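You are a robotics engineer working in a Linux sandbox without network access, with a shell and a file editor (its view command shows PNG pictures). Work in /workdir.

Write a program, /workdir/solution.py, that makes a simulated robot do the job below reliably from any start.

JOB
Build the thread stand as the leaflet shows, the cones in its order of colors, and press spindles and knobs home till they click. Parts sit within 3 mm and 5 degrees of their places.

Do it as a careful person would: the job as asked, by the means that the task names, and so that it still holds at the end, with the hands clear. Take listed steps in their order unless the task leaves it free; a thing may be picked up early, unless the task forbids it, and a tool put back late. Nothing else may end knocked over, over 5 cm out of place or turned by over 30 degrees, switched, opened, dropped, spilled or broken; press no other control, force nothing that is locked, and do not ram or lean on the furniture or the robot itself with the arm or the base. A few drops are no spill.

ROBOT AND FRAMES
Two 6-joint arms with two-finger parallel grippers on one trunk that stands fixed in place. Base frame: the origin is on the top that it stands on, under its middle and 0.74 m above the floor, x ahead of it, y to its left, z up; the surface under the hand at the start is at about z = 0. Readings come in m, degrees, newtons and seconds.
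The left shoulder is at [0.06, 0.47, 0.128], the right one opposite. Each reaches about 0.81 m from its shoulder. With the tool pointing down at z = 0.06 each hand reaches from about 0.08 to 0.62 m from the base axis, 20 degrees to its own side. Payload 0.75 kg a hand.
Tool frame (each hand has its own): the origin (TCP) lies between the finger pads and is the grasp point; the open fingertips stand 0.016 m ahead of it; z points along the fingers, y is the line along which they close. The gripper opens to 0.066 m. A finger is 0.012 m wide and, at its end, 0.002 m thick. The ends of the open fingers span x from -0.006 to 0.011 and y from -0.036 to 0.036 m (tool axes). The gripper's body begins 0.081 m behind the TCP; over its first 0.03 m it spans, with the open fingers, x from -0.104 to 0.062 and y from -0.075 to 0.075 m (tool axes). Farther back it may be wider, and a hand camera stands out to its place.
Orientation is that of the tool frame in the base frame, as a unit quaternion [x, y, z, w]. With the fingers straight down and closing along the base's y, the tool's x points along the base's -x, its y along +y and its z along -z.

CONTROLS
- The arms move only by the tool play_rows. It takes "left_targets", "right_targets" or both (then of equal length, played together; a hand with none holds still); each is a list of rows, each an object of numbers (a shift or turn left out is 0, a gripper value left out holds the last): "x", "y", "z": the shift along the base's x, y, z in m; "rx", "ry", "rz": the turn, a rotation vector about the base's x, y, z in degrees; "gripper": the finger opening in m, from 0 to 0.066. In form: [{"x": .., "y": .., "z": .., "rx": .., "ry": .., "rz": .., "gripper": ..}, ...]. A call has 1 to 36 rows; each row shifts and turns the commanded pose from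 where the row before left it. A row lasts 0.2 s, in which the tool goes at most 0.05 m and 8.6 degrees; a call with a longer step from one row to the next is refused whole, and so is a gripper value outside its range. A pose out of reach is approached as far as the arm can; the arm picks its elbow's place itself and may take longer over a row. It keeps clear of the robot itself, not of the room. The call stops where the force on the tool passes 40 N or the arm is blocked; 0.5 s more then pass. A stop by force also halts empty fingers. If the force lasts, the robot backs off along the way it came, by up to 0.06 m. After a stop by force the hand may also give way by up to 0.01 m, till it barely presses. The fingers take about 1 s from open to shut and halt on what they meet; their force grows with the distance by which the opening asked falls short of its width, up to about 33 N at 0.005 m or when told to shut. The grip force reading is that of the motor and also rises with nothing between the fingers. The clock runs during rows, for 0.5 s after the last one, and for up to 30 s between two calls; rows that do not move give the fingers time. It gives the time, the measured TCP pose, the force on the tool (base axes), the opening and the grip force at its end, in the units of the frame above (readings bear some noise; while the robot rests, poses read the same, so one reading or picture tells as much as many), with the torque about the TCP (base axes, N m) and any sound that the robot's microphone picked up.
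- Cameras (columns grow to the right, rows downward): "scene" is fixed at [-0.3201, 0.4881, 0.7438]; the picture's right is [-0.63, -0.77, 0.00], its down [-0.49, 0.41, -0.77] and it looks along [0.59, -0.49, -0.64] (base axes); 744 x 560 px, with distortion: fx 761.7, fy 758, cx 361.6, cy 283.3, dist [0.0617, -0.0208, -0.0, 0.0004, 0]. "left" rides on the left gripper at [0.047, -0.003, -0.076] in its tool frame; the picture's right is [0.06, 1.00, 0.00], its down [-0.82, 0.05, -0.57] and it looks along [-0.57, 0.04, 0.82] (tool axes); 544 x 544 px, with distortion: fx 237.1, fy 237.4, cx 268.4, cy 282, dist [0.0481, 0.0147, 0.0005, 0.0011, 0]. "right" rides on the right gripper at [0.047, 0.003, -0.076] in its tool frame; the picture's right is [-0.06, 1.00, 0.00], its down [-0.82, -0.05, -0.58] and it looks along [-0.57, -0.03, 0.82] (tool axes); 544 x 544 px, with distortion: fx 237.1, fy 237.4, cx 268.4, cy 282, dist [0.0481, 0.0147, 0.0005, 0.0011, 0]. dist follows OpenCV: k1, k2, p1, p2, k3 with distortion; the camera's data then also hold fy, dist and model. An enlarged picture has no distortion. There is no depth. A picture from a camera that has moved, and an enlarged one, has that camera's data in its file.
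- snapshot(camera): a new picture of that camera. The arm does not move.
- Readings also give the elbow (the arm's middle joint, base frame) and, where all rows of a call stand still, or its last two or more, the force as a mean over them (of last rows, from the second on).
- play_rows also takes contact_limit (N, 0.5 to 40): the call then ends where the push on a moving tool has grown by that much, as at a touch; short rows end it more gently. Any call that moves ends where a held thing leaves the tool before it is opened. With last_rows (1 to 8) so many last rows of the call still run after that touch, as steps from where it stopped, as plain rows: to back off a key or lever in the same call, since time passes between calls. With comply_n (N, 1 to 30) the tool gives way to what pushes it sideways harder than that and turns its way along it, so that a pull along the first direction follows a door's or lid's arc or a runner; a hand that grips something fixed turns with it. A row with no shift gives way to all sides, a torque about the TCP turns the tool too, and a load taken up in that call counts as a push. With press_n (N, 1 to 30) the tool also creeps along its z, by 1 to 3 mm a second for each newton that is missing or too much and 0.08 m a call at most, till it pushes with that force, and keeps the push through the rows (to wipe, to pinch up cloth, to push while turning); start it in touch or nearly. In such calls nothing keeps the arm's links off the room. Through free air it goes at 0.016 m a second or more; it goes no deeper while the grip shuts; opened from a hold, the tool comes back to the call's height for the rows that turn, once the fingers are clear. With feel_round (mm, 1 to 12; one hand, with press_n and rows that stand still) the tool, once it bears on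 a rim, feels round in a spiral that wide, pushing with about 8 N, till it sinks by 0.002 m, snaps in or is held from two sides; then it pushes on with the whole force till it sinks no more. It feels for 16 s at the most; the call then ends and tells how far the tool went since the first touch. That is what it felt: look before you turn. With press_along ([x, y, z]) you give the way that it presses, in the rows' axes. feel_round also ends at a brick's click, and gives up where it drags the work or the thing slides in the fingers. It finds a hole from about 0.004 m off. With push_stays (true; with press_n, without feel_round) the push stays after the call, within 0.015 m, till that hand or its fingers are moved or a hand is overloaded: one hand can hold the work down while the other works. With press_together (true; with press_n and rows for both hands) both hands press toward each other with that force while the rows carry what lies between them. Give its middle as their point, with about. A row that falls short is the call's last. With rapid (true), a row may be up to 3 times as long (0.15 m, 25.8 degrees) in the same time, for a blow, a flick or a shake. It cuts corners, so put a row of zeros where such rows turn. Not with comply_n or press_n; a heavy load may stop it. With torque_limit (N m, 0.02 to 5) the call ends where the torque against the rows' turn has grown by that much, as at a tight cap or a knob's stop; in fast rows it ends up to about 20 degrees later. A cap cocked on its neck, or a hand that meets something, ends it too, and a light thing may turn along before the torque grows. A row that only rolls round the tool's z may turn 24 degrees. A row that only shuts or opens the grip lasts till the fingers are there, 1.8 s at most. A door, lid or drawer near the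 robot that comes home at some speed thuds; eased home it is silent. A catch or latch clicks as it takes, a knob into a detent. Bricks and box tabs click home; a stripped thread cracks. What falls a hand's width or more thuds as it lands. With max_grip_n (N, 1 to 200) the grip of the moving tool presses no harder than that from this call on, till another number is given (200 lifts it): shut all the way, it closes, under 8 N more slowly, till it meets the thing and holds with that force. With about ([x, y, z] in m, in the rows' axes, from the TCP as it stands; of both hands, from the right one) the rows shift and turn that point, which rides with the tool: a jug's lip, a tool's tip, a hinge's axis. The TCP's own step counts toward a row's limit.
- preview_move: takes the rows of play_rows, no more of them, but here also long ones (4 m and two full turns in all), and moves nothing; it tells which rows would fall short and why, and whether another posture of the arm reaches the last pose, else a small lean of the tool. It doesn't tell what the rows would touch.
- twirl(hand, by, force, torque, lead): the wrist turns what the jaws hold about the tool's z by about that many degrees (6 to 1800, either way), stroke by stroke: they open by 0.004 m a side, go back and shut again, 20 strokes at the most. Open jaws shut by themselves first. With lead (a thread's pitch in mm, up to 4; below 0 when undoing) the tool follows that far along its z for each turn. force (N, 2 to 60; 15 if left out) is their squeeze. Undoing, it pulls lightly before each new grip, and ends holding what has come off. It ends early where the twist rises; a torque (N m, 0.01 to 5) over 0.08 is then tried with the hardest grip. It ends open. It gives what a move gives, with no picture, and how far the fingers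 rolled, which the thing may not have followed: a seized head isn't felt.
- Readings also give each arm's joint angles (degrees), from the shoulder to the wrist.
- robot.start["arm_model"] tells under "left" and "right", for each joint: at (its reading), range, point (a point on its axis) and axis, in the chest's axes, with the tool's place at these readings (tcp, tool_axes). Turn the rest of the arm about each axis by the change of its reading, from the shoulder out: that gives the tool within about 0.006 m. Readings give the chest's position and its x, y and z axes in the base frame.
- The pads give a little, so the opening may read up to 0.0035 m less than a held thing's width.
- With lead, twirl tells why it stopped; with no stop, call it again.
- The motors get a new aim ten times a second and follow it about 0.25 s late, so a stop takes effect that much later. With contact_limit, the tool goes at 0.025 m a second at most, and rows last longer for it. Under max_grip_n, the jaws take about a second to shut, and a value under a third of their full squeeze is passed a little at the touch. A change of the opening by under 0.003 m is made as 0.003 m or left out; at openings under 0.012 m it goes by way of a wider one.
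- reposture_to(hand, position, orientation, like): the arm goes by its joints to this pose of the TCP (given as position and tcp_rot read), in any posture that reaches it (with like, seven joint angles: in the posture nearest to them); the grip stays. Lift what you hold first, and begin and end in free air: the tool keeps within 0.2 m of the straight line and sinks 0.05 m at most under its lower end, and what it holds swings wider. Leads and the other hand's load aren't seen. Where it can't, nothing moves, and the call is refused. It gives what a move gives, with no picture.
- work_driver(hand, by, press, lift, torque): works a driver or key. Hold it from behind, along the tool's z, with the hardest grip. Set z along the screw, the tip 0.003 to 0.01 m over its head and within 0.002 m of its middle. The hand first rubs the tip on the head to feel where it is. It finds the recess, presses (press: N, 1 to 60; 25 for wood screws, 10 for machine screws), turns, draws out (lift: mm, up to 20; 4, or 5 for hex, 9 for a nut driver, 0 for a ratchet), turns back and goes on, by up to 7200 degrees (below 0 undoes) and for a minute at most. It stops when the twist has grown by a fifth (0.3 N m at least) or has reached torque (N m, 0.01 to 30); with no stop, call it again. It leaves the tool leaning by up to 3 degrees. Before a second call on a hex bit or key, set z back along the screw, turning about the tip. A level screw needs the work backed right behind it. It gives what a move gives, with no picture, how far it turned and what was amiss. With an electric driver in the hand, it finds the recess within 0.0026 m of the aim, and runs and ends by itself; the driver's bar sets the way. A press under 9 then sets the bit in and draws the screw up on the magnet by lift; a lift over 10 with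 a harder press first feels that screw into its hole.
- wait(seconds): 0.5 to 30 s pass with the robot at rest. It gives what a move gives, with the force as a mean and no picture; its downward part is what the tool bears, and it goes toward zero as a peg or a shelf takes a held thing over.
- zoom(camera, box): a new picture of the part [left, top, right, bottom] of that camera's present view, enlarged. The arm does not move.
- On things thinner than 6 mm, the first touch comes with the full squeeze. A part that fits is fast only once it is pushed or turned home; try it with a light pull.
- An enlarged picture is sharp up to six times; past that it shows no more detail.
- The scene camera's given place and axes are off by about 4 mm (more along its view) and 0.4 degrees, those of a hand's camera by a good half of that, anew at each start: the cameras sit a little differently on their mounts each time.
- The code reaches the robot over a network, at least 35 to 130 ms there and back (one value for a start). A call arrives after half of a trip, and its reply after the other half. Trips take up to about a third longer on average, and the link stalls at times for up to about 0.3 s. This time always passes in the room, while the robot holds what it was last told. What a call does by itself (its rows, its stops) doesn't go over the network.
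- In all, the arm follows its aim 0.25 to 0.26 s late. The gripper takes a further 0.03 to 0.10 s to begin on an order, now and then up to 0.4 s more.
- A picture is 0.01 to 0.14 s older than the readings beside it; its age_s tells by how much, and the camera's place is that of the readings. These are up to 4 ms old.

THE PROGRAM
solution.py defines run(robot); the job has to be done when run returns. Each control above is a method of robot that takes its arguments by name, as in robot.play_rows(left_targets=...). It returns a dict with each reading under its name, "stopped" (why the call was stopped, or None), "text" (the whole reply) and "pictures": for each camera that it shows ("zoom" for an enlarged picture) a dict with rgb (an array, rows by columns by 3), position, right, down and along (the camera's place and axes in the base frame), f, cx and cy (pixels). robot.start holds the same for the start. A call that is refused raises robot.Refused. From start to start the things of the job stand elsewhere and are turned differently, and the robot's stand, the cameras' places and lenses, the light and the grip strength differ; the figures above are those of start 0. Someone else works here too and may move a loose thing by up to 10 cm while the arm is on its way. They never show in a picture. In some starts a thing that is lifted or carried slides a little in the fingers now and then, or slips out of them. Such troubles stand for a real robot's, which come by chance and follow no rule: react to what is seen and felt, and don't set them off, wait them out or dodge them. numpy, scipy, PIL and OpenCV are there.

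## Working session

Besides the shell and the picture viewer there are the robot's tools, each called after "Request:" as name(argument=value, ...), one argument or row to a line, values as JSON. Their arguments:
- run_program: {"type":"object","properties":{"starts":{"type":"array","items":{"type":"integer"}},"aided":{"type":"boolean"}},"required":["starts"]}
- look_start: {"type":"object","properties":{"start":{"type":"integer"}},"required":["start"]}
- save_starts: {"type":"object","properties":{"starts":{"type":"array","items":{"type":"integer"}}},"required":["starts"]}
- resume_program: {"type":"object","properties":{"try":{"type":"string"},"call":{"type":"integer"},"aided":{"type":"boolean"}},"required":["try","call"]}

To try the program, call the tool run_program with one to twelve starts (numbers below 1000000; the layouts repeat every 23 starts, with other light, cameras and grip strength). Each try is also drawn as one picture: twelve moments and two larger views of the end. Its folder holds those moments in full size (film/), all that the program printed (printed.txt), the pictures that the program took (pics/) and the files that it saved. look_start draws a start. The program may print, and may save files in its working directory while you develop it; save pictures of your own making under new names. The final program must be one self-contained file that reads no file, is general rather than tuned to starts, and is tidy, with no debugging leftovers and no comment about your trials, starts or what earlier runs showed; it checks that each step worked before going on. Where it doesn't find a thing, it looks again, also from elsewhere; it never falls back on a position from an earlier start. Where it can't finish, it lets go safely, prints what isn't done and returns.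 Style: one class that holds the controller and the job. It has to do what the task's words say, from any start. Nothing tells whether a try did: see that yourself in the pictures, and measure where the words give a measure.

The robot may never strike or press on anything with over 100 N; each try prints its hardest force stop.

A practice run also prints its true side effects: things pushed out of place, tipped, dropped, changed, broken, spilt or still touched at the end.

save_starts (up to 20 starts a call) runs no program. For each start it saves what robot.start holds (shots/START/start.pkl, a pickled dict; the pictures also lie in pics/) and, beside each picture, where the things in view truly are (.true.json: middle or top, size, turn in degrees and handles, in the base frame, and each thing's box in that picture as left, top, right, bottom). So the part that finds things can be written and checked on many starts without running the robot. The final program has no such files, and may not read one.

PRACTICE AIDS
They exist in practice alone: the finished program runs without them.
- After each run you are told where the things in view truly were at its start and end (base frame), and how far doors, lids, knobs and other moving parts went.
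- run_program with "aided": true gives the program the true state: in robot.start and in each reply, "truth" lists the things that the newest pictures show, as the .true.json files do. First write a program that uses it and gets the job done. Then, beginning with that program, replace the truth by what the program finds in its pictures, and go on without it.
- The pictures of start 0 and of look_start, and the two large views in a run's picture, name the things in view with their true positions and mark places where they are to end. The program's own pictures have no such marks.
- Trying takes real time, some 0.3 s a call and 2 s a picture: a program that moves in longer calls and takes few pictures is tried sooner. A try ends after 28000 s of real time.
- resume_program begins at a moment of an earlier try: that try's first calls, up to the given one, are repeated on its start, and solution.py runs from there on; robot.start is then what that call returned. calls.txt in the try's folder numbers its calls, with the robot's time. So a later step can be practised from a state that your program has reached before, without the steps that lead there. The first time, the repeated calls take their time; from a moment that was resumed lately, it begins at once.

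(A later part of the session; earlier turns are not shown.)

```bash
cd /workdir && cat src/00_head* src/1*
```

```text
"""Builds the thread stand: spindles, felt pads, cones, guide posts, guide bar and knobs."""
from collections import Counter
from itertools import permutations, product
from types import SimpleNamespace as Record

import cv2
import numpy as np
from scipy.optimize import least_squares
from scipy.spatial import cKDTree
from scipy.spatial.transform import Rotation

HANDS = ("left", "right")
SIDE = {"left": 1.0, "right": -1.0}
RODS = ("spindle", "post")
UP = np.array([0.0, 0.0, 1.0])

# The arms: link lengths (m); each joint's limits, half friction band, jitter per move (rad), sag (rad/m) and stiffness (N m/rad).
UPPER_ARM, UPPER_BEND, FOREARM, HAND = 0.30585, 0.19595, 0.3, 0.1997
JOINT_LOW = np.radians([-170, -98, 24, -170, 12, -170])
JOINT_HIGH = np.radians([170, 67, 168, 170, 121, 170])
FRICTION = np.radians([0.32, 0.54, 0.4, 0.17, 0.13, 0.32])
JITTER = np.radians([0.15, 0.15, 0.15, 0.11, 0.11, 0.13])
SAG = np.radians([0, 2.05, 1.63, 2.3, 0.8, 0])
STIFFNESS = np.array([43, 265, 227, 10.4, 37, 10.4])
OPEN = 0.066
TIP = np.array([0.002, 0.0, 0.016])
SIGHT = np.array([-0.6, 0.0, 0.8])
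CRUISE, HOVER = 0.09, 0.02

# A finger's cross sections, as z, span in x and span in y outward from its pad (tool frame, m).
FINGER = ((0.018, (-0.006, 0.010), (-0.001, 0.004)), (-0.03, (-0.02, 0.0175), (0.002, 0.03)),
          (-0.05, (-0.03, 0.022), (0.004, 0.03)), (-0.072, (-0.022, 0.022), (0.004, 0.03)))

# The stand's base, in its own axes: x along the holes from "1" to "4", y away from the number strip.
BASE_TOP = 0.021
HOLE_X = np.array([-0.148, -0.093, -0.031, 0.031, 0.093, 0.148])
HOLE_RADIUS = 0.0062
EYELET_X = HOLE_X[1:5]

# The rack that the rods come in, the rest under the bar and the leaflet (m).
RACK_TOP, RACK_FLOOR, REST_TOP = 0.0245, 0.005, 0.012
RACK_HOLES = [(x, y) for y in (-0.0225, 0.0225) for x in (-0.045, 0.0, 0.045)]
LEAFLET_SLOPE = np.radians(60)
DRAWN_CONES = np.array([(-0.025, 0.046, 0), (-0.0055, 0.043, 0), (0.0135, 0.040, 0), (0.033, 0.037, 0)])

# Colours, as spans of hue, saturation and brightness, with the table taken as white.
GAMMA = 2.1
CONE_COLOURS = ("red", "yellow", "green", "blue")
COLOURS = {
    "red": ((-18, 9), (0.5, 1), (0.15, 9)), "yellow": ((38, 62), (0.55, 1), (0.3, 9)),
    "green": ((100, 165), (0.4, 1), (0.12, 9)), "blue": ((205, 248), (0.45, 1), (0.15, 9)),
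    "orange": ((10, 29), (0.6, 1), (0.4, 9)), "wood": ((22, 44), (0.22, 0.58), (0.7, 9)),
    "dark": ((-40, 320), (0, 0.3), (0, 0.66)), "pale": ((-40, 320), (0, 0.24), (1.2, 9)),
    "table": ((-40, 320), (0, 0.15), (0.72, 1.2)),
}

# The turned parts, in mm from the foot up: outline (z, r), bore radius and rims (z, r, 1 if brighter outside).
TURNED = {
    "spindle": Record(outline=((0, 4.5), (2.5, 6), (93.5, 6), (96, 4.5)), bore=-1,
                      rims=((2.5, 6, 0), (93.5, 6, 0), (96, 4.5, 0))),
    "post": Record(outline=((0, 4.5), (2.5, 6), (150, 6), (150.01, 4), (168, 4), (171, 2.4)), bore=-1,
                   rims=((2.5, 6, 0), (150, 6, -1), (171, 2.4, -1))),
    "pad": Record(outline=((0, 24), (9, 24), (10, 23)), bore=6.8,
                  rims=((0, 24, 1), (9, 24, 0), (10, 7.8, 0), (9, 6.8, 0))),
    "cone": Record(outline=((0, 22), (4, 22), (8, 20.7), (58, 17), (63, 10), (70, 10)), bore=6.75,
                   rims=((0, 12.7, 0), (0, 22, -1), (8, 20.7, 1), (58, 17, 0), (63, 10, -1), (70, 10, 0), (70, 6.75, 1))),
    "knob": Record(outline=((0, 9), (16.8, 9), (20, 6)), bore=-1,
                   rims=((0, 4.3, 1), (0.3, 9, 0), (16.8, 9, 0), (20, 6, 0))),
}

# Each part taken roughly as a roller: the height of its middle, half its length and its radius (m).
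ROLLER = {"spindle": (0.048, 0.048, 0.006), "post": (0.0855, 0.0855, 0.006), "pad": (0.005, 0.005, 0.024),
          "cone": (0.034, 0.026, 0.019), "knob": (0.01, 0.01, 0.009), "bar": (0.0045, 0.16, 0.011)}

# Everything on the table, as name, kind and colour.
THINGS = [("base", "base", "pale"), ("leaflet", "leaflet", None), ("rack", "rack", "wood"), ("bar", "bar", "dark"), ("rest", "rest", None),
          *((f"{colour} cone", "cone", colour) for colour in CONE_COLOURS),
          *((f"{kind} {k + 1}", kind, colour) for kind, colour, n in (("pad", "dark", 4), ("knob", "orange", 2), ("spindle", None, 4), ("post", None, 2))
            for k in range(n))]

# How each kind is held: its width, the openings to come with and to close to, how deep in the fingers, at what heights and leans (degrees).
GRIP = {
    "spindle": Record(width=0.012, gape=0.024, pinch=0, depth=0.008, heights=(0.08, 0.092, 0.065, 0.05), leans=(0, -4, 10, -10, 20, 30, 40, 52, 90)),
    "post": Record(width=0.012, gape=0.024, pinch=0, depth=0.008, heights=(0.135, 0.12, 0.105, 0.09, 0.075, 0.06), leans=(0, 10, -10, 20, 30, 38, 46, 54, 90)),
    "pad": Record(width=0.048, gape=0.064, pinch=0.0445, depth=0.003, heights=(0.005,), leans=(0, 10, -10, 20, 40, 90)),
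    "cone": Record(width=0.036, gape=0.056, pinch=0, depth=0.008, heights=(0.048, 0.034), leans=(0, 10, -10, 20, 30, 45, 55, 70, 95, 135)),
    "knob": Record(width=0.018, gape=0.034, pinch=0, depth=0.008, heights=(0.011,), leans=(0, 10, -10, 20, 30, 40, 48, 90, 135)),
    "bar": Record(width=0.022, gape=0.04, pinch=0, depth=0.006, heights=(0.0045,), leans=(0, 10, 20, 28, 35)),
}

# Where each kind goes: its foot's height over the base's top, how far it slides on or in, and how far short of home a catch stops it.
SEAT = {
    "spindle": Record(z=-0.015, slide=0.015, catch=0.0015), "post": Record(z=-0.015, slide=0.015, catch=0.0),
    "pad": Record(z=0.0, slide=0.081, catch=0.0), "cone": Record(z=0.01, slide=0.071, catch=0.0),
    "bar": Record(z=0.135, slide=0.021, catch=0.0), "knob": Record(z=0.144, slide=0.012, catch=0.0013),
}

# Places (x, y, lean) from which the hands look over the table, each on its own side.
OUTLOOKS = ((0.08, 0.21, 0), (0.25, 0.08, 0), (0.28, 0.31, 0), (0.43, 0.31, 8), (0.39, 0.1, 12))


def unit(v):
    return v / np.maximum(np.linalg.norm(v, axis=-1, keepdims=True), 1e-12)


def turn_z(a):
    c, s = np.cos(a), np.sin(a)
    return np.array([[c, -s, 0], [s, c, 0], [0, 0, 1.0]])


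def turn_y(a):
    c, s = np.cos(a), np.sin(a)
    return np.array([[c, 0, s], [0, 1.0, 0], [-s, 0, c]])


def turn_x(a):
    c, s = np.cos(a), np.sin(a)
    return np.array([[1.0, 0, 0], [0, c, -s], [0, s, c]])


def turn(vector):
    return cv2.Rodrigues(np.asarray(vector, float))[0]


def turn_vector(R):
    return Rotation.from_matrix(R).as_rotvec()


def frame(p=(0, 0, 0), R=np.eye(3)):
    T = np.eye(4)
    T[:3, :3], T[:3, 3] = R, p
    return T


def inverse(T):
    return frame(-T[:3, :3].T @ T[:3, 3], T[:3, :3].T)


def carry(T, points):
    return np.asarray(points) @ T[:3, :3].T + T[:3, 3]


def shifted(T, by):
    return frame(T[:3, 3] + by, T[:3, :3])


def level_pose(x, z):
    return frame((x[0], x[1], z), turn_z(x[2]))


def yaw_of(T):
    return np.arctan2(T[1, 0], T[0, 0])


def tool_axes(heading, lean=0.0):
    """Fingers down, leaning toward the heading; they close across it, the camera is behind."""
    return turn_z(heading) @ turn_y(np.pi - lean)


def arm_points(shoulder, q):
    """Elbow, wrist and tool frame of an arm with joint angles q."""
    waist = turn_z(q[0])
    elbow = shoulder + UPPER_ARM * (waist @ turn_y(q[1] + UPPER_BEND))[:, 2]
    fore = waist @ turn_y(q[1] + q[2])
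    wrist = elbow + FOREARM * fore[:, 2]
    R = fore @ turn_z(q[3]) @ turn_y(q[4]) @ turn_z(q[5])
    return elbow, wrist, frame(wrist + HAND * R[:, 2], R)


def arm_angles(shoulder, T):
    """Joint angles for a tool frame, elbow up; the arm is stretched toward what is out of reach."""
    w = T[:3, 3] - HAND * T[:3, 2] - shoulder
    bend = np.arccos(np.clip((w @ w - UPPER_ARM ** 2 - FOREARM ** 2) / (2 * UPPER_ARM * FOREARM), -1, 1))
    lift = np.arctan2(np.hypot(w[0], w[1]), w[2]) - np.arctan2(FOREARM * np.sin(bend), UPPER_ARM + FOREARM * np.cos(bend))
    waist = np.arctan2(w[1], w[0])
    M = (turn_z(waist) @ turn_y(lift + bend)).T @ T[:3, :3]
    return np.array([waist, lift - UPPER_BEND, bend + UPPER_BEND, np.arctan2(M[1, 2], M[0, 2]),
                     np.arccos(np.clip(M[2, 2], -1, 1)), np.arctan2(M[2, 1], -M[2, 0])])


def new_view(rgb):
    colours = np.ascontiguousarray(rgb, np.float32)
    grey = colours.mean(2)
    grain = float(np.abs(np.diff(cv2.blur(grey, (1, 3)), axis=1)).clip(0, 4).mean())
    return Record(colours=colours, grey=grey, grain=grain, free=np.pad(np.ones_like(grey[3:-3, 3:-3], np.uint8), 3), hsv=None)


def project(view, points, pose=None):
    """Pixels of points in a view; pose replaces the camera's own."""
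    pose = view.pose if pose is None else pose
    c = (np.asarray(points) - pose[:3, 3]) @ pose[:3, :3]
    return view.f * c[..., :2] / np.maximum(c[..., 2:], 1e-3) + view.centre


def rays(view, pixels):
    n = (np.asarray(pixels, float) - view.centre) / view.f
    return unit(np.concatenate([n, np.ones(n.shape[:-1] + (1,))], -1) @ view.pose[:3, :3].T)


def on_level(view, pixels, z):
    """Where the lines of sight through the pixels meet the level z."""
    d, eye = rays(view, pixels), view.pose[:3, 3]
    return eye + d * (z - eye[2]) / np.minimum(d[..., 2:], -1e-3)


def pixel_area(view, pixels, z):
    """How much of the level z one pixel covers."""
    d = rays(view, pixels)
    return (z - view.pose[2, 3]) ** 2 * (d @ view.pose[:3, 2] / np.maximum(-d[..., 2], 1e-3)) ** 3 / view.f ** 2


def sample(image, pixels, how=cv2.INTER_LINEAR):
    pixels = np.asarray(pixels, np.float32)
    flat = pixels if pixels.ndim == 3 else pixels.reshape(1, -1, 2)
    out = cv2.remap(image, np.clip(flat, -9, 9999), None, how, borderMode=cv2.BORDER_CONSTANT)
    return out.reshape(pixels.shape[:-1] + image.shape[2:])


def joint_torques(shoulder, q, point, force, moment=(0, 0, 0)):
    """What each joint has to give for the hand to push with a force at a point."""
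    elbow, wrist, T = arm_points(shoulder, q)
    across, fore = turn_z(q[0])[:, 1], unit(wrist - elbow)
    axes = np.array([UP, across, across, fore, turn(q[3] * fore) @ across, T[:3, 2]])
    return (axes * (np.cross(point - np.array([shoulder, shoulder, elbow, elbow, wrist, wrist]), force) + moment)).sum(1)
```

```bash
cd /workdir && cat src/20* src/30* src/40*
```

```text
def balls_between(a, b, r_a, r_b=None):
    """A row of balls (x, y, z, radius) that fills a rod or a cone."""
    a, b, r_b = np.asarray(a, float), np.asarray(b, float), r_a if r_b is None else r_b
    n = int(np.ceil(np.linalg.norm(b - a) / (0.9 * min(r_a, r_b)))) + 1
    return np.linspace(np.r_[a, r_a], np.r_[b, r_b], n)


def balls_in_slab(x, y, z, r):
    xs, ys = (np.linspace(lo + r, hi - r, int(np.ceil((hi - lo) / (1.3 * r)))) for lo, hi in (x, y))
    return np.array([[a, b, z, r] for a in xs for b in ys])


def balls_in_ring(radius, z, r, n):
    a = np.arange(n) * 2 * np.pi / n
    return np.c_[radius * np.cos(a), radius * np.sin(a), np.full(n, z), np.full(n, r)]


def carry_balls(T, balls):
    return np.c_[carry(T, balls[:, :3]), balls[:, 3]]


def bottom(balls):
    return (balls[:, 2] - balls[:, 3]).min()


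BALLS = {
    "spindle": balls_between((0, 0, 0.005), (0, 0, 0.091), 0.0063),
    "post": np.r_[balls_between((0, 0, 0.005), (0, 0, 0.146), 0.0063), balls_between((0, 0, 0.154), (0, 0, 0.167), 0.0043)],
    "pad": np.r_[balls_in_ring(0.019, 0.005, 0.0055, 20), balls_in_ring(0.012, 0.005, 0.005, 8)],
    "cone": np.r_[balls_between((0, 0, 0.019), (0, 0, 0.050), 0.020, 0.016), [[0, 0, 0.061, 0.0105]],
                  balls_in_ring(0.017, 0.005, 0.005, 14)],
    "knob": np.array([[0, 0, 0.009, 0.0095], [0, 0, 0.012, 0.0095]]),
    "bar": balls_in_slab((-0.16, 0.16), (-0.011, 0.011), 0.0045, 0.0055),
    "base": balls_in_slab((-0.168, 0.168), (-0.048, 0.036), -0.010, 0.0105),
    "rack": balls_in_slab((-0.067, 0.067), (-0.045, 0.045), 0.0125, 0.0125),
    "rest": np.concatenate([balls_between((x, -0.017, 0.006), (x, 0.017, 0.006), 0.007) for x in (-0.062, 0.062)]
                           + [balls_between((-0.055, 0, 0.002), (0.055, 0, 0.002), 0.005)]),
    "leaflet": np.r_[balls_in_slab((-0.215, 0.215), (0, 0.06), -0.008, 0.009), balls_in_slab((-0.22, 0.22), (0.04, 0.31), -0.018, 0.02),
                     [(x, y, -1.7 * (0.29 - y), 0.025) for x in (-0.19, 0.19) for y in np.arange(0.16, 0.28, 0.012)]],
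}

# The robot's own fixed parts: the trunk, and an arm's foot with the housing behind it.
TRUNK = np.r_[balls_between((0, 0, 0.03), (0, 0, 0.06), 0.055), balls_between((0, 0, 0.095), (-0.154, 0, 0.563), 0.025)]
FOOT = np.concatenate([balls_between(0.03 * UP, 0.13 * UP, 0.07), *(balls_in_ring(0.087, z, 0.018, 28) for z in (0.005, 0.033, 0.061)),
                       balls_in_slab((-0.2, 0), (-0.08, 0.08), 0.04, 0.04)])

# The number strip, and the light brim in front of it, which look like a dark part and like a rod.
STRIP, BRIM = (balls_between((-half, y, 0), (half, y, 0), r) for half, y, r in ((0.115, -0.0375, 0.005), (0.125, -0.047, 0.002)))


def hand_boxes(opening):
    """The gripper as boxes (middle, half size) in the tool frame; the last four are its body."""
    w = 500 * opening
    finger = np.array([[-5, 9, w, w + 4, 11, 16], [-7, 10, w, w + 7, 5, 11], [-9, 12, w, w + 11, -1, 5],
                       [-13, 15, w + 1, w + 16, -10, -1], [-19, 20, w + 2, w + 23, -22, -10],
                       [-28, 28, w + 3, w + 29, -50, -22], [-21, 21, w + 5, w + 29, -78, -50]], float)
    body = np.array([[-28, 28, -77, 77, -102, -78], [20, 63, -12, 12, -90, -70],
                     [-113, -28, -26, 26, -138, -96], [-36, 36, -36, 36, -225, -100]], float)
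    spans = np.r_[finger, finger[:, [0, 1, 3, 2, 4, 5]] * [1, 1, -1, -1, 1, 1], body].reshape(-1, 3, 2) / 1000
    return spans.mean(2), (spans[:, :, 1] - spans[:, :, 0]) / 2


def undersides(boxes, T):
    """The height of each box's lowest corner."""
    middle, half = boxes
    return carry(T, middle)[:, 2] - half @ np.abs(T[2, :3])


def gap_to_boxes(boxes, T, balls):
    middle, half = boxes
    local = (balls[:, :3] - T[:3, 3]) @ T[:3, :3]
    near = np.linalg.norm(local - (-0.01, 0, -0.09), axis=1) - balls[:, 3] < 0.19
    if not near.any():
        return 0.05
    out = np.abs(local[near, None] - middle) - half
    gaps = np.linalg.norm(np.maximum(out, 0), axis=2) + np.minimum(out.max(2), 0)
    return float((gaps.min(1) - balls[near, 3]).min())


def gap_to_link(a, b, radius, balls):
    s = np.clip((balls[:, :3] - a) @ (b - a) / ((b - a) @ (b - a)), 0, 1)
    return float((np.linalg.norm(balls[:, :3] - a - s[:, None] * (b - a), axis=1) - balls[:, 3]).min() - radius)


def gap_to_balls(these, balls):
    middle = these[:, :3].mean(0)
    span = (np.linalg.norm(these[:, :3] - middle, axis=1) + these[:, 3]).max()
    near = balls[np.linalg.norm(balls[:, :3] - middle, axis=1) - balls[:, 3] < span + 0.05]
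    if not len(near):
        return 0.05
    return float((np.linalg.norm(these[:, None, :3] - near[:, :3], axis=2) - near[:, 3] - these[:, 3:]).min())


def fronts(eye, balls):
    """The point of each ball that is nearest to the eye."""
    return balls[:, :3] + balls[:, 3:] * unit(eye - balls[:, :3])


def blocked(eye, points, balls):
    """Which points the balls hide from the eye."""
    sight, to_ball, radius = points - eye, balls[:, :3] - eye, balls[:, 3] - 0.0015
    far = np.linalg.norm(sight, axis=1, keepdims=True)
    along = (sight / far) @ to_ball.T
    inside = radius ** 2 - (to_ball ** 2).sum(1) + along ** 2
    return ((inside > 0) & (along > 0) & (along - np.sqrt(np.abs(inside)) < far)).any(1)


def edge(points, across, along, sign):
    """Rows of an edge model. sign: 1 if brighter toward across, -1 if darker, 0 if not known."""
    points = np.asarray(points, float)
    return np.c_[points, np.broadcast_to(across, points.shape), np.broadcast_to(along, points.shape), np.full(len(points), sign)]


def line_edge(a, b, n, across, sign=1):
    return edge(np.linspace(a, b, n), across, unit(np.subtract(b, a)), sign)


def ring_edge(middle, radius, n, sign=1):
    a = np.arange(n) * 2 * np.pi / n
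    out = np.c_[np.cos(a), np.sin(a), np.zeros(n)]
    return edge(middle + radius * out, out, np.cross(UP, out), sign)


def slab_edge(x, y, z, corner, spacing, sign):
    """The outline of a level rectangle, without its corners; across points outward."""
    nx, ny = (int((hi - lo - 2 * corner) / spacing) + 2 for lo, hi in (x, y))
    return np.concatenate([line_edge((x[0] + corner, y[k], z), (x[1] - corner, y[k], z), nx, (0, 2 * k - 1, 0), sign) for k in (0, 1)]
                          + [line_edge((x[k], y[0] + corner, z), (x[k], y[1] - corner, z), ny, (2 * k - 1, 0, 0), sign) for k in (0, 1)])


FLAT_EDGES = {
    "base": np.concatenate([slab_edge((-0.168, 0.168), (-0.048, 0.036), 0, 0.01, 0.005, -1),
                            slab_edge((-0.12, 0.12), (-0.045, -0.03), 0.0003, 0.002, 0.005, 1)]
                           + [ring_edge((x, 0, 0), HOLE_RADIUS, 24) for x in HOLE_X]),
    "bar": np.concatenate([slab_edge((-0.16, 0.16), (-0.011, 0.011), 0.009, 0.005, 0.005, 0)]
                          + [ring_edge((x, 0, 0.009), 0.0045, 16, 0) for x in HOLE_X[::5]]
                          + [ring_edge((x, 0, 0.0091), r, 14, sign) for x in EYELET_X for r, sign in ((0.0055, -1), (0.0029, 1))]),
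    "rack": slab_edge((-0.067, 0.067), (-0.0443, 0.0443), RACK_TOP, 0.006, 0.004, 0),
    "leaflet": slab_edge((-0.21, 0.21), (0, 0.3), 0, 0.005, 0.008, -1),
}


def model_edges(kind, eye):
    """The edges of a thing that show from the eye, all in the thing's own frame."""
    if kind in FLAT_EDGES:
        return FLAT_EDGES[kind]
    shape = TURNED[kind]
    outline = np.array(shape.outline) / 1000
    edges = [ring_edge((0, 0, z / 1000), r / 1000, 36, sign) for z, r, sign in shape.rims]
    for (z0, r0), (z1, r1) in zip(outline, outline[1:]):
        if z1 - z0 > 0.007:
            cosine = (r0 + (r1 - r0) * (eye[2] - z0) / (z1 - z0)) / max(np.hypot(eye[0], eye[1]), 1e-6)
            for side in (-1, 1) if abs(cosine) < 0.97 else ():
                out = turn_z(np.arctan2(eye[1], eye[0]) + side * np.arccos(cosine))[:, 0]
                edges.append(line_edge(r0 * out + z0 * UP, r1 * out + z1 * UP, int(np.sqrt(z1 - z0) * 100), out, 0))
    edges = np.concatenate(edges)
    ahead = edges[:, None, :3] + unit(eye - edges[:, :3])[:, None] * np.geomspace(0.001, 0.18, 30)[:, None]
    radius = np.hypot(ahead[..., 0], ahead[..., 1])
    inside = (radius < np.interp(ahead[..., 2], *outline.T, left=0, right=0) - 1e-4) & (radius > shape.bore / 1000 + 1e-4)
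    return edges[~inside.any(1)]


def in_sight(view, points, screen=np.zeros((0, 4))):
    """Which points lie in the picture, not hidden by the fingers or by the balls of the screen."""
    eye = view.pose[:3, 3]
    shown = (sample(view.free, project(view, points), cv2.INTER_NEAREST) > 0) & (unit(points - eye) @ view.pose[:3, 2] > 0.2)
    if shown.any():
        shown[shown] = ~blocked(eye, points[shown], screen)
    return shown


def trace_edges(view, T, edges, reach):
    """Seeks each edge of a model placed at T across its projection, up to reach pixels away."""
    points = carry(T, edges[:, :3])
    at = project(view, points)
    across, along = (project(view, points + 1e-4 * edges[:, k:k + 3] @ T[:3, :3].T) - at for k in (3, 6))
    along = unit(along)
    normal = np.c_[-along[:, 1], along[:, 0]]
    normal *= np.sign((across * normal).sum(1) + 1e-12)[:, None]
    steps = np.arange(-reach - 1.0, reach + 1.01, 0.5)
    spots = at[:, None] + normal[:, None] * steps[:, None]
    colours = np.maximum(sum(sample(view.colours, spots + k * along[:, None], cv2.INTER_CUBIC) for k in (-1, 0, 1)) / 3, 0)

    def slopes(profile):
        rise, sign = profile[:, 2:] - profile[:, :-2], edges[:, 9:]
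        return np.where(sign == 0, np.sqrt((rise ** 2).mean(2)), sign * rise.mean(2))

    slope = slopes(colours ** GAMMA)
    row, k = np.arange(len(at)), np.clip(slope.argmax(1), 1, slope.shape[1] - 2)
    a, b, c = slope[row, k - 1], slope[row, k], slope[row, k + 1]
    found = at + normal * (steps[k + 1] + 0.5 * np.clip(0.5 * (a - c) / np.minimum(a - 2 * b + c, -1e-9), -1, 1))[:, None]
    good = (slopes(colours)[row, k] > 3 + 2.5 * view.grain) & (b >= a) & (b >= c) & (sample(view.free, found, cv2.INTER_NEAREST) > 0)
    return Record(view=view, points=edges[good, :3], pixels=found[good], normal=normal[good], shown=len(edges))


def fit_pose(views, kind, T, spread, reaches, pivot=(0, 0, 0), screen=np.zeros((0, 4)), squash=1.0):
    """Fits a thing's pose to the edges in the views, starting from T.

    spread tells how far it may be off: along and about its own axes, turning about the pivot.
    reaches are the search widths (m), screen holds the balls of other things that may hide it,
    and squash is the share of its width along y that is left in a grip."""
    spread, x = np.asarray(spread, float), np.zeros(6)
    free = np.diag(spread)[spread > 0]

    def pose(x):
        return T @ frame(x[:3] + pivot, turn(x[3:])) @ frame(np.negative(pivot))

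    def misses(x):
        P = pose(x)
        return np.concatenate([((project(e.view, carry(P, e.points)) - e.pixels) * e.normal).sum(1) for e in seen])

    for reach in reaches:
        seen, noise, P = [], [], pose(x)
        for view in views:
            eye = view.pose[:3, 3]
            edges = model_edges(kind, carry(inverse(P), eye)) * np.r_[np.tile((1, squash, 1), 3), 1]
            edges = edges[in_sight(view, carry(P, edges[:, :3]), screen)]
            if len(edges):
                scale = view.f / np.median((carry(P, edges[:, :3]) - eye) @ view.pose[:3, 2])
                seen.append(trace_edges(view, P, edges, np.clip(reach * scale, 1.5, 60)))
                noise += [max(0.3, reach * scale / 6)] * len(seen[-1].points)
        if len(noise) < 10:
            return Record(pose=T, share=0.0, count=0, shown=sum(e.shown for e in seen), cover=np.diag(spread ** 2))
        noise = np.array(noise)
        for _ in range(3):
            miss = misses(x)
            J = np.stack([(misses(x + 1e-3 * d) - miss) / 1e-3 for d in free], 1)
            step = np.zeros(len(free))
            for _ in range(6):
                weight = 0.25 / (noise ** 2 + (miss + J @ step) ** 2)
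                H = J.T @ (J * weight[:, None]) + np.eye(len(free))
                step = -np.linalg.solve(H, J.T @ (weight * miss) + x[spread > 0] / spread[spread > 0])
            x = x + step @ free
            if np.abs(J @ step).max() < 0.5:
                break
    count, shown = int((np.abs(misses(x)) < np.maximum(0.7, 2 * noise)).sum()), sum(e.shown for e in seen)
    return Record(pose=pose(x), share=count / shown, count=count, shown=shown, cover=free.T @ np.linalg.inv(H) @ free)


def dark_spots(view):
    """Pixels of small round dark spots on a light ground."""
    size = int(0.03 * view.f / max(view.pose[2, 3], 0.1)) | 1
    ground = cv2.morphologyEx(view.grey, cv2.MORPH_CLOSE, cv2.getStructuringElement(cv2.MORPH_RECT, (size, size)))
    mask = (view.grey < 0.68 * ground) & (ground > 0.65 * np.percentile(view.grey, 97)) & (view.free > 0)
    _, _, stats, middles = cv2.connectedComponentsWithStats(mask.astype(np.uint8))
    area = stats[:, 4] * pixel_area(view, middles, BASE_TOP)
    near = np.linalg.norm(on_level(view, middles, BASE_TOP)[:, :2] - (0.2, 0), axis=1) < 0.36
    return middles[(stats[:, 4] > 8) & (stats[:, 4] > 0.5 * stats[:, 2] * stats[:, 3]) & (area > 3e-5) & (area < 3.5e-4) & near]


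def spot_base(view, near=None):
    """Finds the empty base by its row of holes, in a view whose pose may be some degrees off."""
    pixels = dark_spots(view)
    spots = on_level(view, pixels, BASE_TOP)
    guesses = []
    for i, j in zip(*np.nonzero(np.abs(np.linalg.norm(spots[:, None] - spots, axis=2) / 0.121 - 1) < 0.25)):
        for k in range(4):
            step = (spots[j] - spots[i]) / (HOLE_X[k + 2] - HOLE_X[k])
            holes = spots[i] + (HOLE_X - HOLE_X[k])[:, None] * step
            T = frame(holes.mean(0), turn_z(np.arctan2(step[1], step[0])))
            if near is not None and (T[:3, 0] @ near[:3, 0] < 0.95 or np.linalg.norm(T[:3, 3] - near[:3, 3]) > 0.06):
                continue
            gaps = np.linalg.norm(holes[:, None] - spots, axis=2)
            hit = gaps.min(1) < 0.016
            strip, beside = (sample(view.grey, project(view, carry(T, [(x, y, 0) for x in np.linspace(-0.1, 0.1, 15)]))) for y in (-0.0375, 0.018))
            dark = ((strip < 0.6 * beside) & (strip > 0)).mean()
            if hit.sum() >= 4 and dark > 0.3:
                guesses.append((hit.sum() + 2 * dark, T, hit, pixels[gaps.argmin(1)[hit]]))
    best, tried = None, set()
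    for _, T, hit, matched in sorted(guesses, key=lambda g: -g[0]):
        key = hit.tobytes() + matched.tobytes()
        if key in tried or len(tried) == 5:
            continue
        tried.add(key)
        holes, eye = np.c_[HOLE_X, np.zeros((6, 2))][hit], view.pose[:3, 3]

        def moved(x):
            swing = frame(eye, turn(x[:3])) @ frame(-eye)
            return swing @ shifted(T, x[3:6]) @ frame(R=turn_z(x[6]))

        x = least_squares(lambda x: np.r_[(project(view, carry(moved(x), holes)) - matched).ravel() / 0.5,
                                         x / (0.04, 0.04, 0.04, 0.1, 0.1, 0.004, 0.1)], np.zeros(7), x_scale=0.01).x
        fit = fit_pose([view], "base", moved(x), (0.02, 0.02, 0.02, 0.1, 0.1, 0.1), (0.006, 0.004, 0.002, 0.001, 0.0005, 0.0005))
        if fit.share > 0.65 and fit.count > 130 and (best is None or fit.count > best.count):
            best = fit
            if fit.share > 0.8:
                break
    return best


def coloured(view, colour):
    """The mask of a colour in a wide view, with the table taken as white."""
    if view.hsv is None:
        table = np.array([(x, y, 0) for x in np.arange(0.03, 0.48, 0.01) for y in np.arange(-0.42, 0.42, 0.01)])
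        table = table[in_sight(view, table)]
        white = np.median(sample(view.colours, project(view, table)) if len(table) > 50 else view.colours[view.free > 0], 0)
        view.hsv = cv2.cvtColor(view.colours / np.maximum(white, 1), cv2.COLOR_RGB2HSV)
        view.hsv[..., 0] = (view.hsv[..., 0] + 40) % 360 - 40
    return cv2.inRange(view.hsv, *np.transpose(COLOURS[colour]).astype(float)) & view.free


def masked(view, balls):
    """The view without the parts of it that the balls cover."""
    free, c = view.free.copy(), carry(inverse(view.pose), balls[:, :3])
    ahead = unit(c)[:, 2] > 0.4
    radii = view.f * (balls[:, 3] + 0.003) * np.linalg.norm(c, axis=1) / np.maximum(c[:, 2], 1e-3) ** 2
    for pixel, radius in zip(project(view, balls[ahead, :3]), radii[ahead]):
        cv2.circle(free, pixel.astype(int), int(min(radius, 999)) + 1, 0, -1)
    return Record(**{**vars(view), "free": free})


def in_workspace(points):
    return (np.abs(np.asarray(points)[..., :2] - (0.3, 0)) < (0.37, 0.56)).all(-1)


def blobs(view, colour, z, least, most):
    """The middle pixels of the patches of a colour whose area, if they lie at the level z, is within bounds."""
    mask = cv2.morphologyEx(coloured(view, colour), cv2.MORPH_OPEN, np.ones((2, 2)))
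    _, _, stats, middles = cv2.connectedComponentsWithStats(mask)
    points, area = on_level(view, middles, z), stats[:, 4] * pixel_area(view, middles, z)
    return middles[1:][((area > least) & (area < most) & (stats[:, 4] > 12) & in_workspace(points))[1:]]


def flat_shapes(views, colour, z, half, angles, least, step=0.003):
    """Level poses at which a rectangle of that half size (a disc, for a single number) has the colour and its surround has not."""
    grid = np.stack(np.broadcast_arrays(np.arange(-0.1, 0.7, step)[:, None], np.arange(-0.6, 0.6, step), z), -1)
    hits, looks = np.zeros((2, *grid.shape[:2]), np.float32)
    for view in views:
        pixels, sight = project(view, grid), unit(grid - view.pose[:3, 3])
        weight = (sample(view.free, pixels, cv2.INTER_NEAREST) > 0) * (sight @ view.pose[:3, 2] > 0.3) * np.maximum(-sight[..., 2] - 0.4, 0) ** 2
        hits, looks = hits + weight * sample(coloured(view, colour), pixels, cv2.INTER_NEAREST), looks + weight
    seen, hits = np.float32(looks > 0), np.float32(hits / np.maximum(looks, 1e-9))
    reach = int(np.linalg.norm(half) / step) + 6
    x, y = np.mgrid[-reach:reach + 1, -reach:reach + 1] * step
    best, best_angle = np.zeros((2, *seen.shape))
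    for a in angles:
        if np.isscalar(half):
            out = np.hypot(x, y) - half
        else:
            out = np.maximum(np.abs(x * np.cos(a) + y * np.sin(a)) - half[0], np.abs(y * np.cos(a) - x * np.sin(a)) - half[1])
        shares = []
        for zone in (out < -0.002, (out > 0.005) & (out < 0.014)):
            hit, looked = (cv2.filter2D(image, -1, np.float32(zone / zone.sum()), borderType=cv2.BORDER_CONSTANT) for image in (hits, seen))
            shares.append(hit / np.maximum(looked, 0.8 if not shares else 0.3))
        score = shares[0] - shares[1]
        best_angle, best = np.where(score > best, a, best_angle), np.maximum(best, score)
    peaks = np.argwhere((best > least) & (best == cv2.dilate(best, np.ones((15, 15)))))
    return [level_pose((*grid[i, j, :2], best_angle[i, j]), z) for i, j in sorted(peaks, key=lambda p: -best[tuple(p)])[:8]]


def spot_leaflet(view):
    """Finds the leaflet by the row of four cones in its picture of the finished stand."""
    drawn = DRAWN_CONES @ turn_x(LEAFLET_SLOPE).T
    z = drawn[:, 2].mean() + 0.005
    spots = [(colour, on_level(view, pixel, z)) for colour in CONE_COLOURS for pixel in blobs(view, colour, z, 6e-5, 8e-4)]
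    rows = []
    for (first, a), (last, b) in permutations(spots, 2):
        if first != last and b[1] < a[1] - 0.04 and np.linalg.norm(b - a) < 0.07:
            row = [min(spots, key=lambda s: np.linalg.norm(s[1] - p)) for p in np.linspace(a, b, 4)]
            if {colour for colour, _ in row} == set(CONE_COLOURS):
                rows.append(row)
    for row in rows:
        points = np.array([on_level(view, project(view, p), height + 0.005) for (_, p), height in zip(row, drawn[:, 2])])
        along, drawn_along = points[3] - points[0], drawn[3] - drawn[0]
        yaw = np.arctan2(along[1], along[0]) - np.arctan2(drawn_along[1], drawn_along[0])
        foot = points.mean(0) - turn_z(yaw) @ drawn.mean(0)
        T = frame(foot, turn_z(yaw) @ turn_x(LEAFLET_SLOPE))
        fit = fit_pose([view], "leaflet", T, (0.01, 0.005, 0.01, 0.02, 0.08, 0.05), (0.02, 0.012, 0.006, 0.003, 0.002))
        level = abs(fit.pose[2, 3]) < 0.012 and abs(fit.pose[2, 0]) < 0.03
        if level and fit.share > 0.45 and fit.count > 30 and np.linalg.norm(carry(fit.pose, DRAWN_CONES) - points, axis=1).max() < 0.012:
            return Record(pose=fit.pose, order=[colour for colour, _ in row], share=fit.share)
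    return None
```

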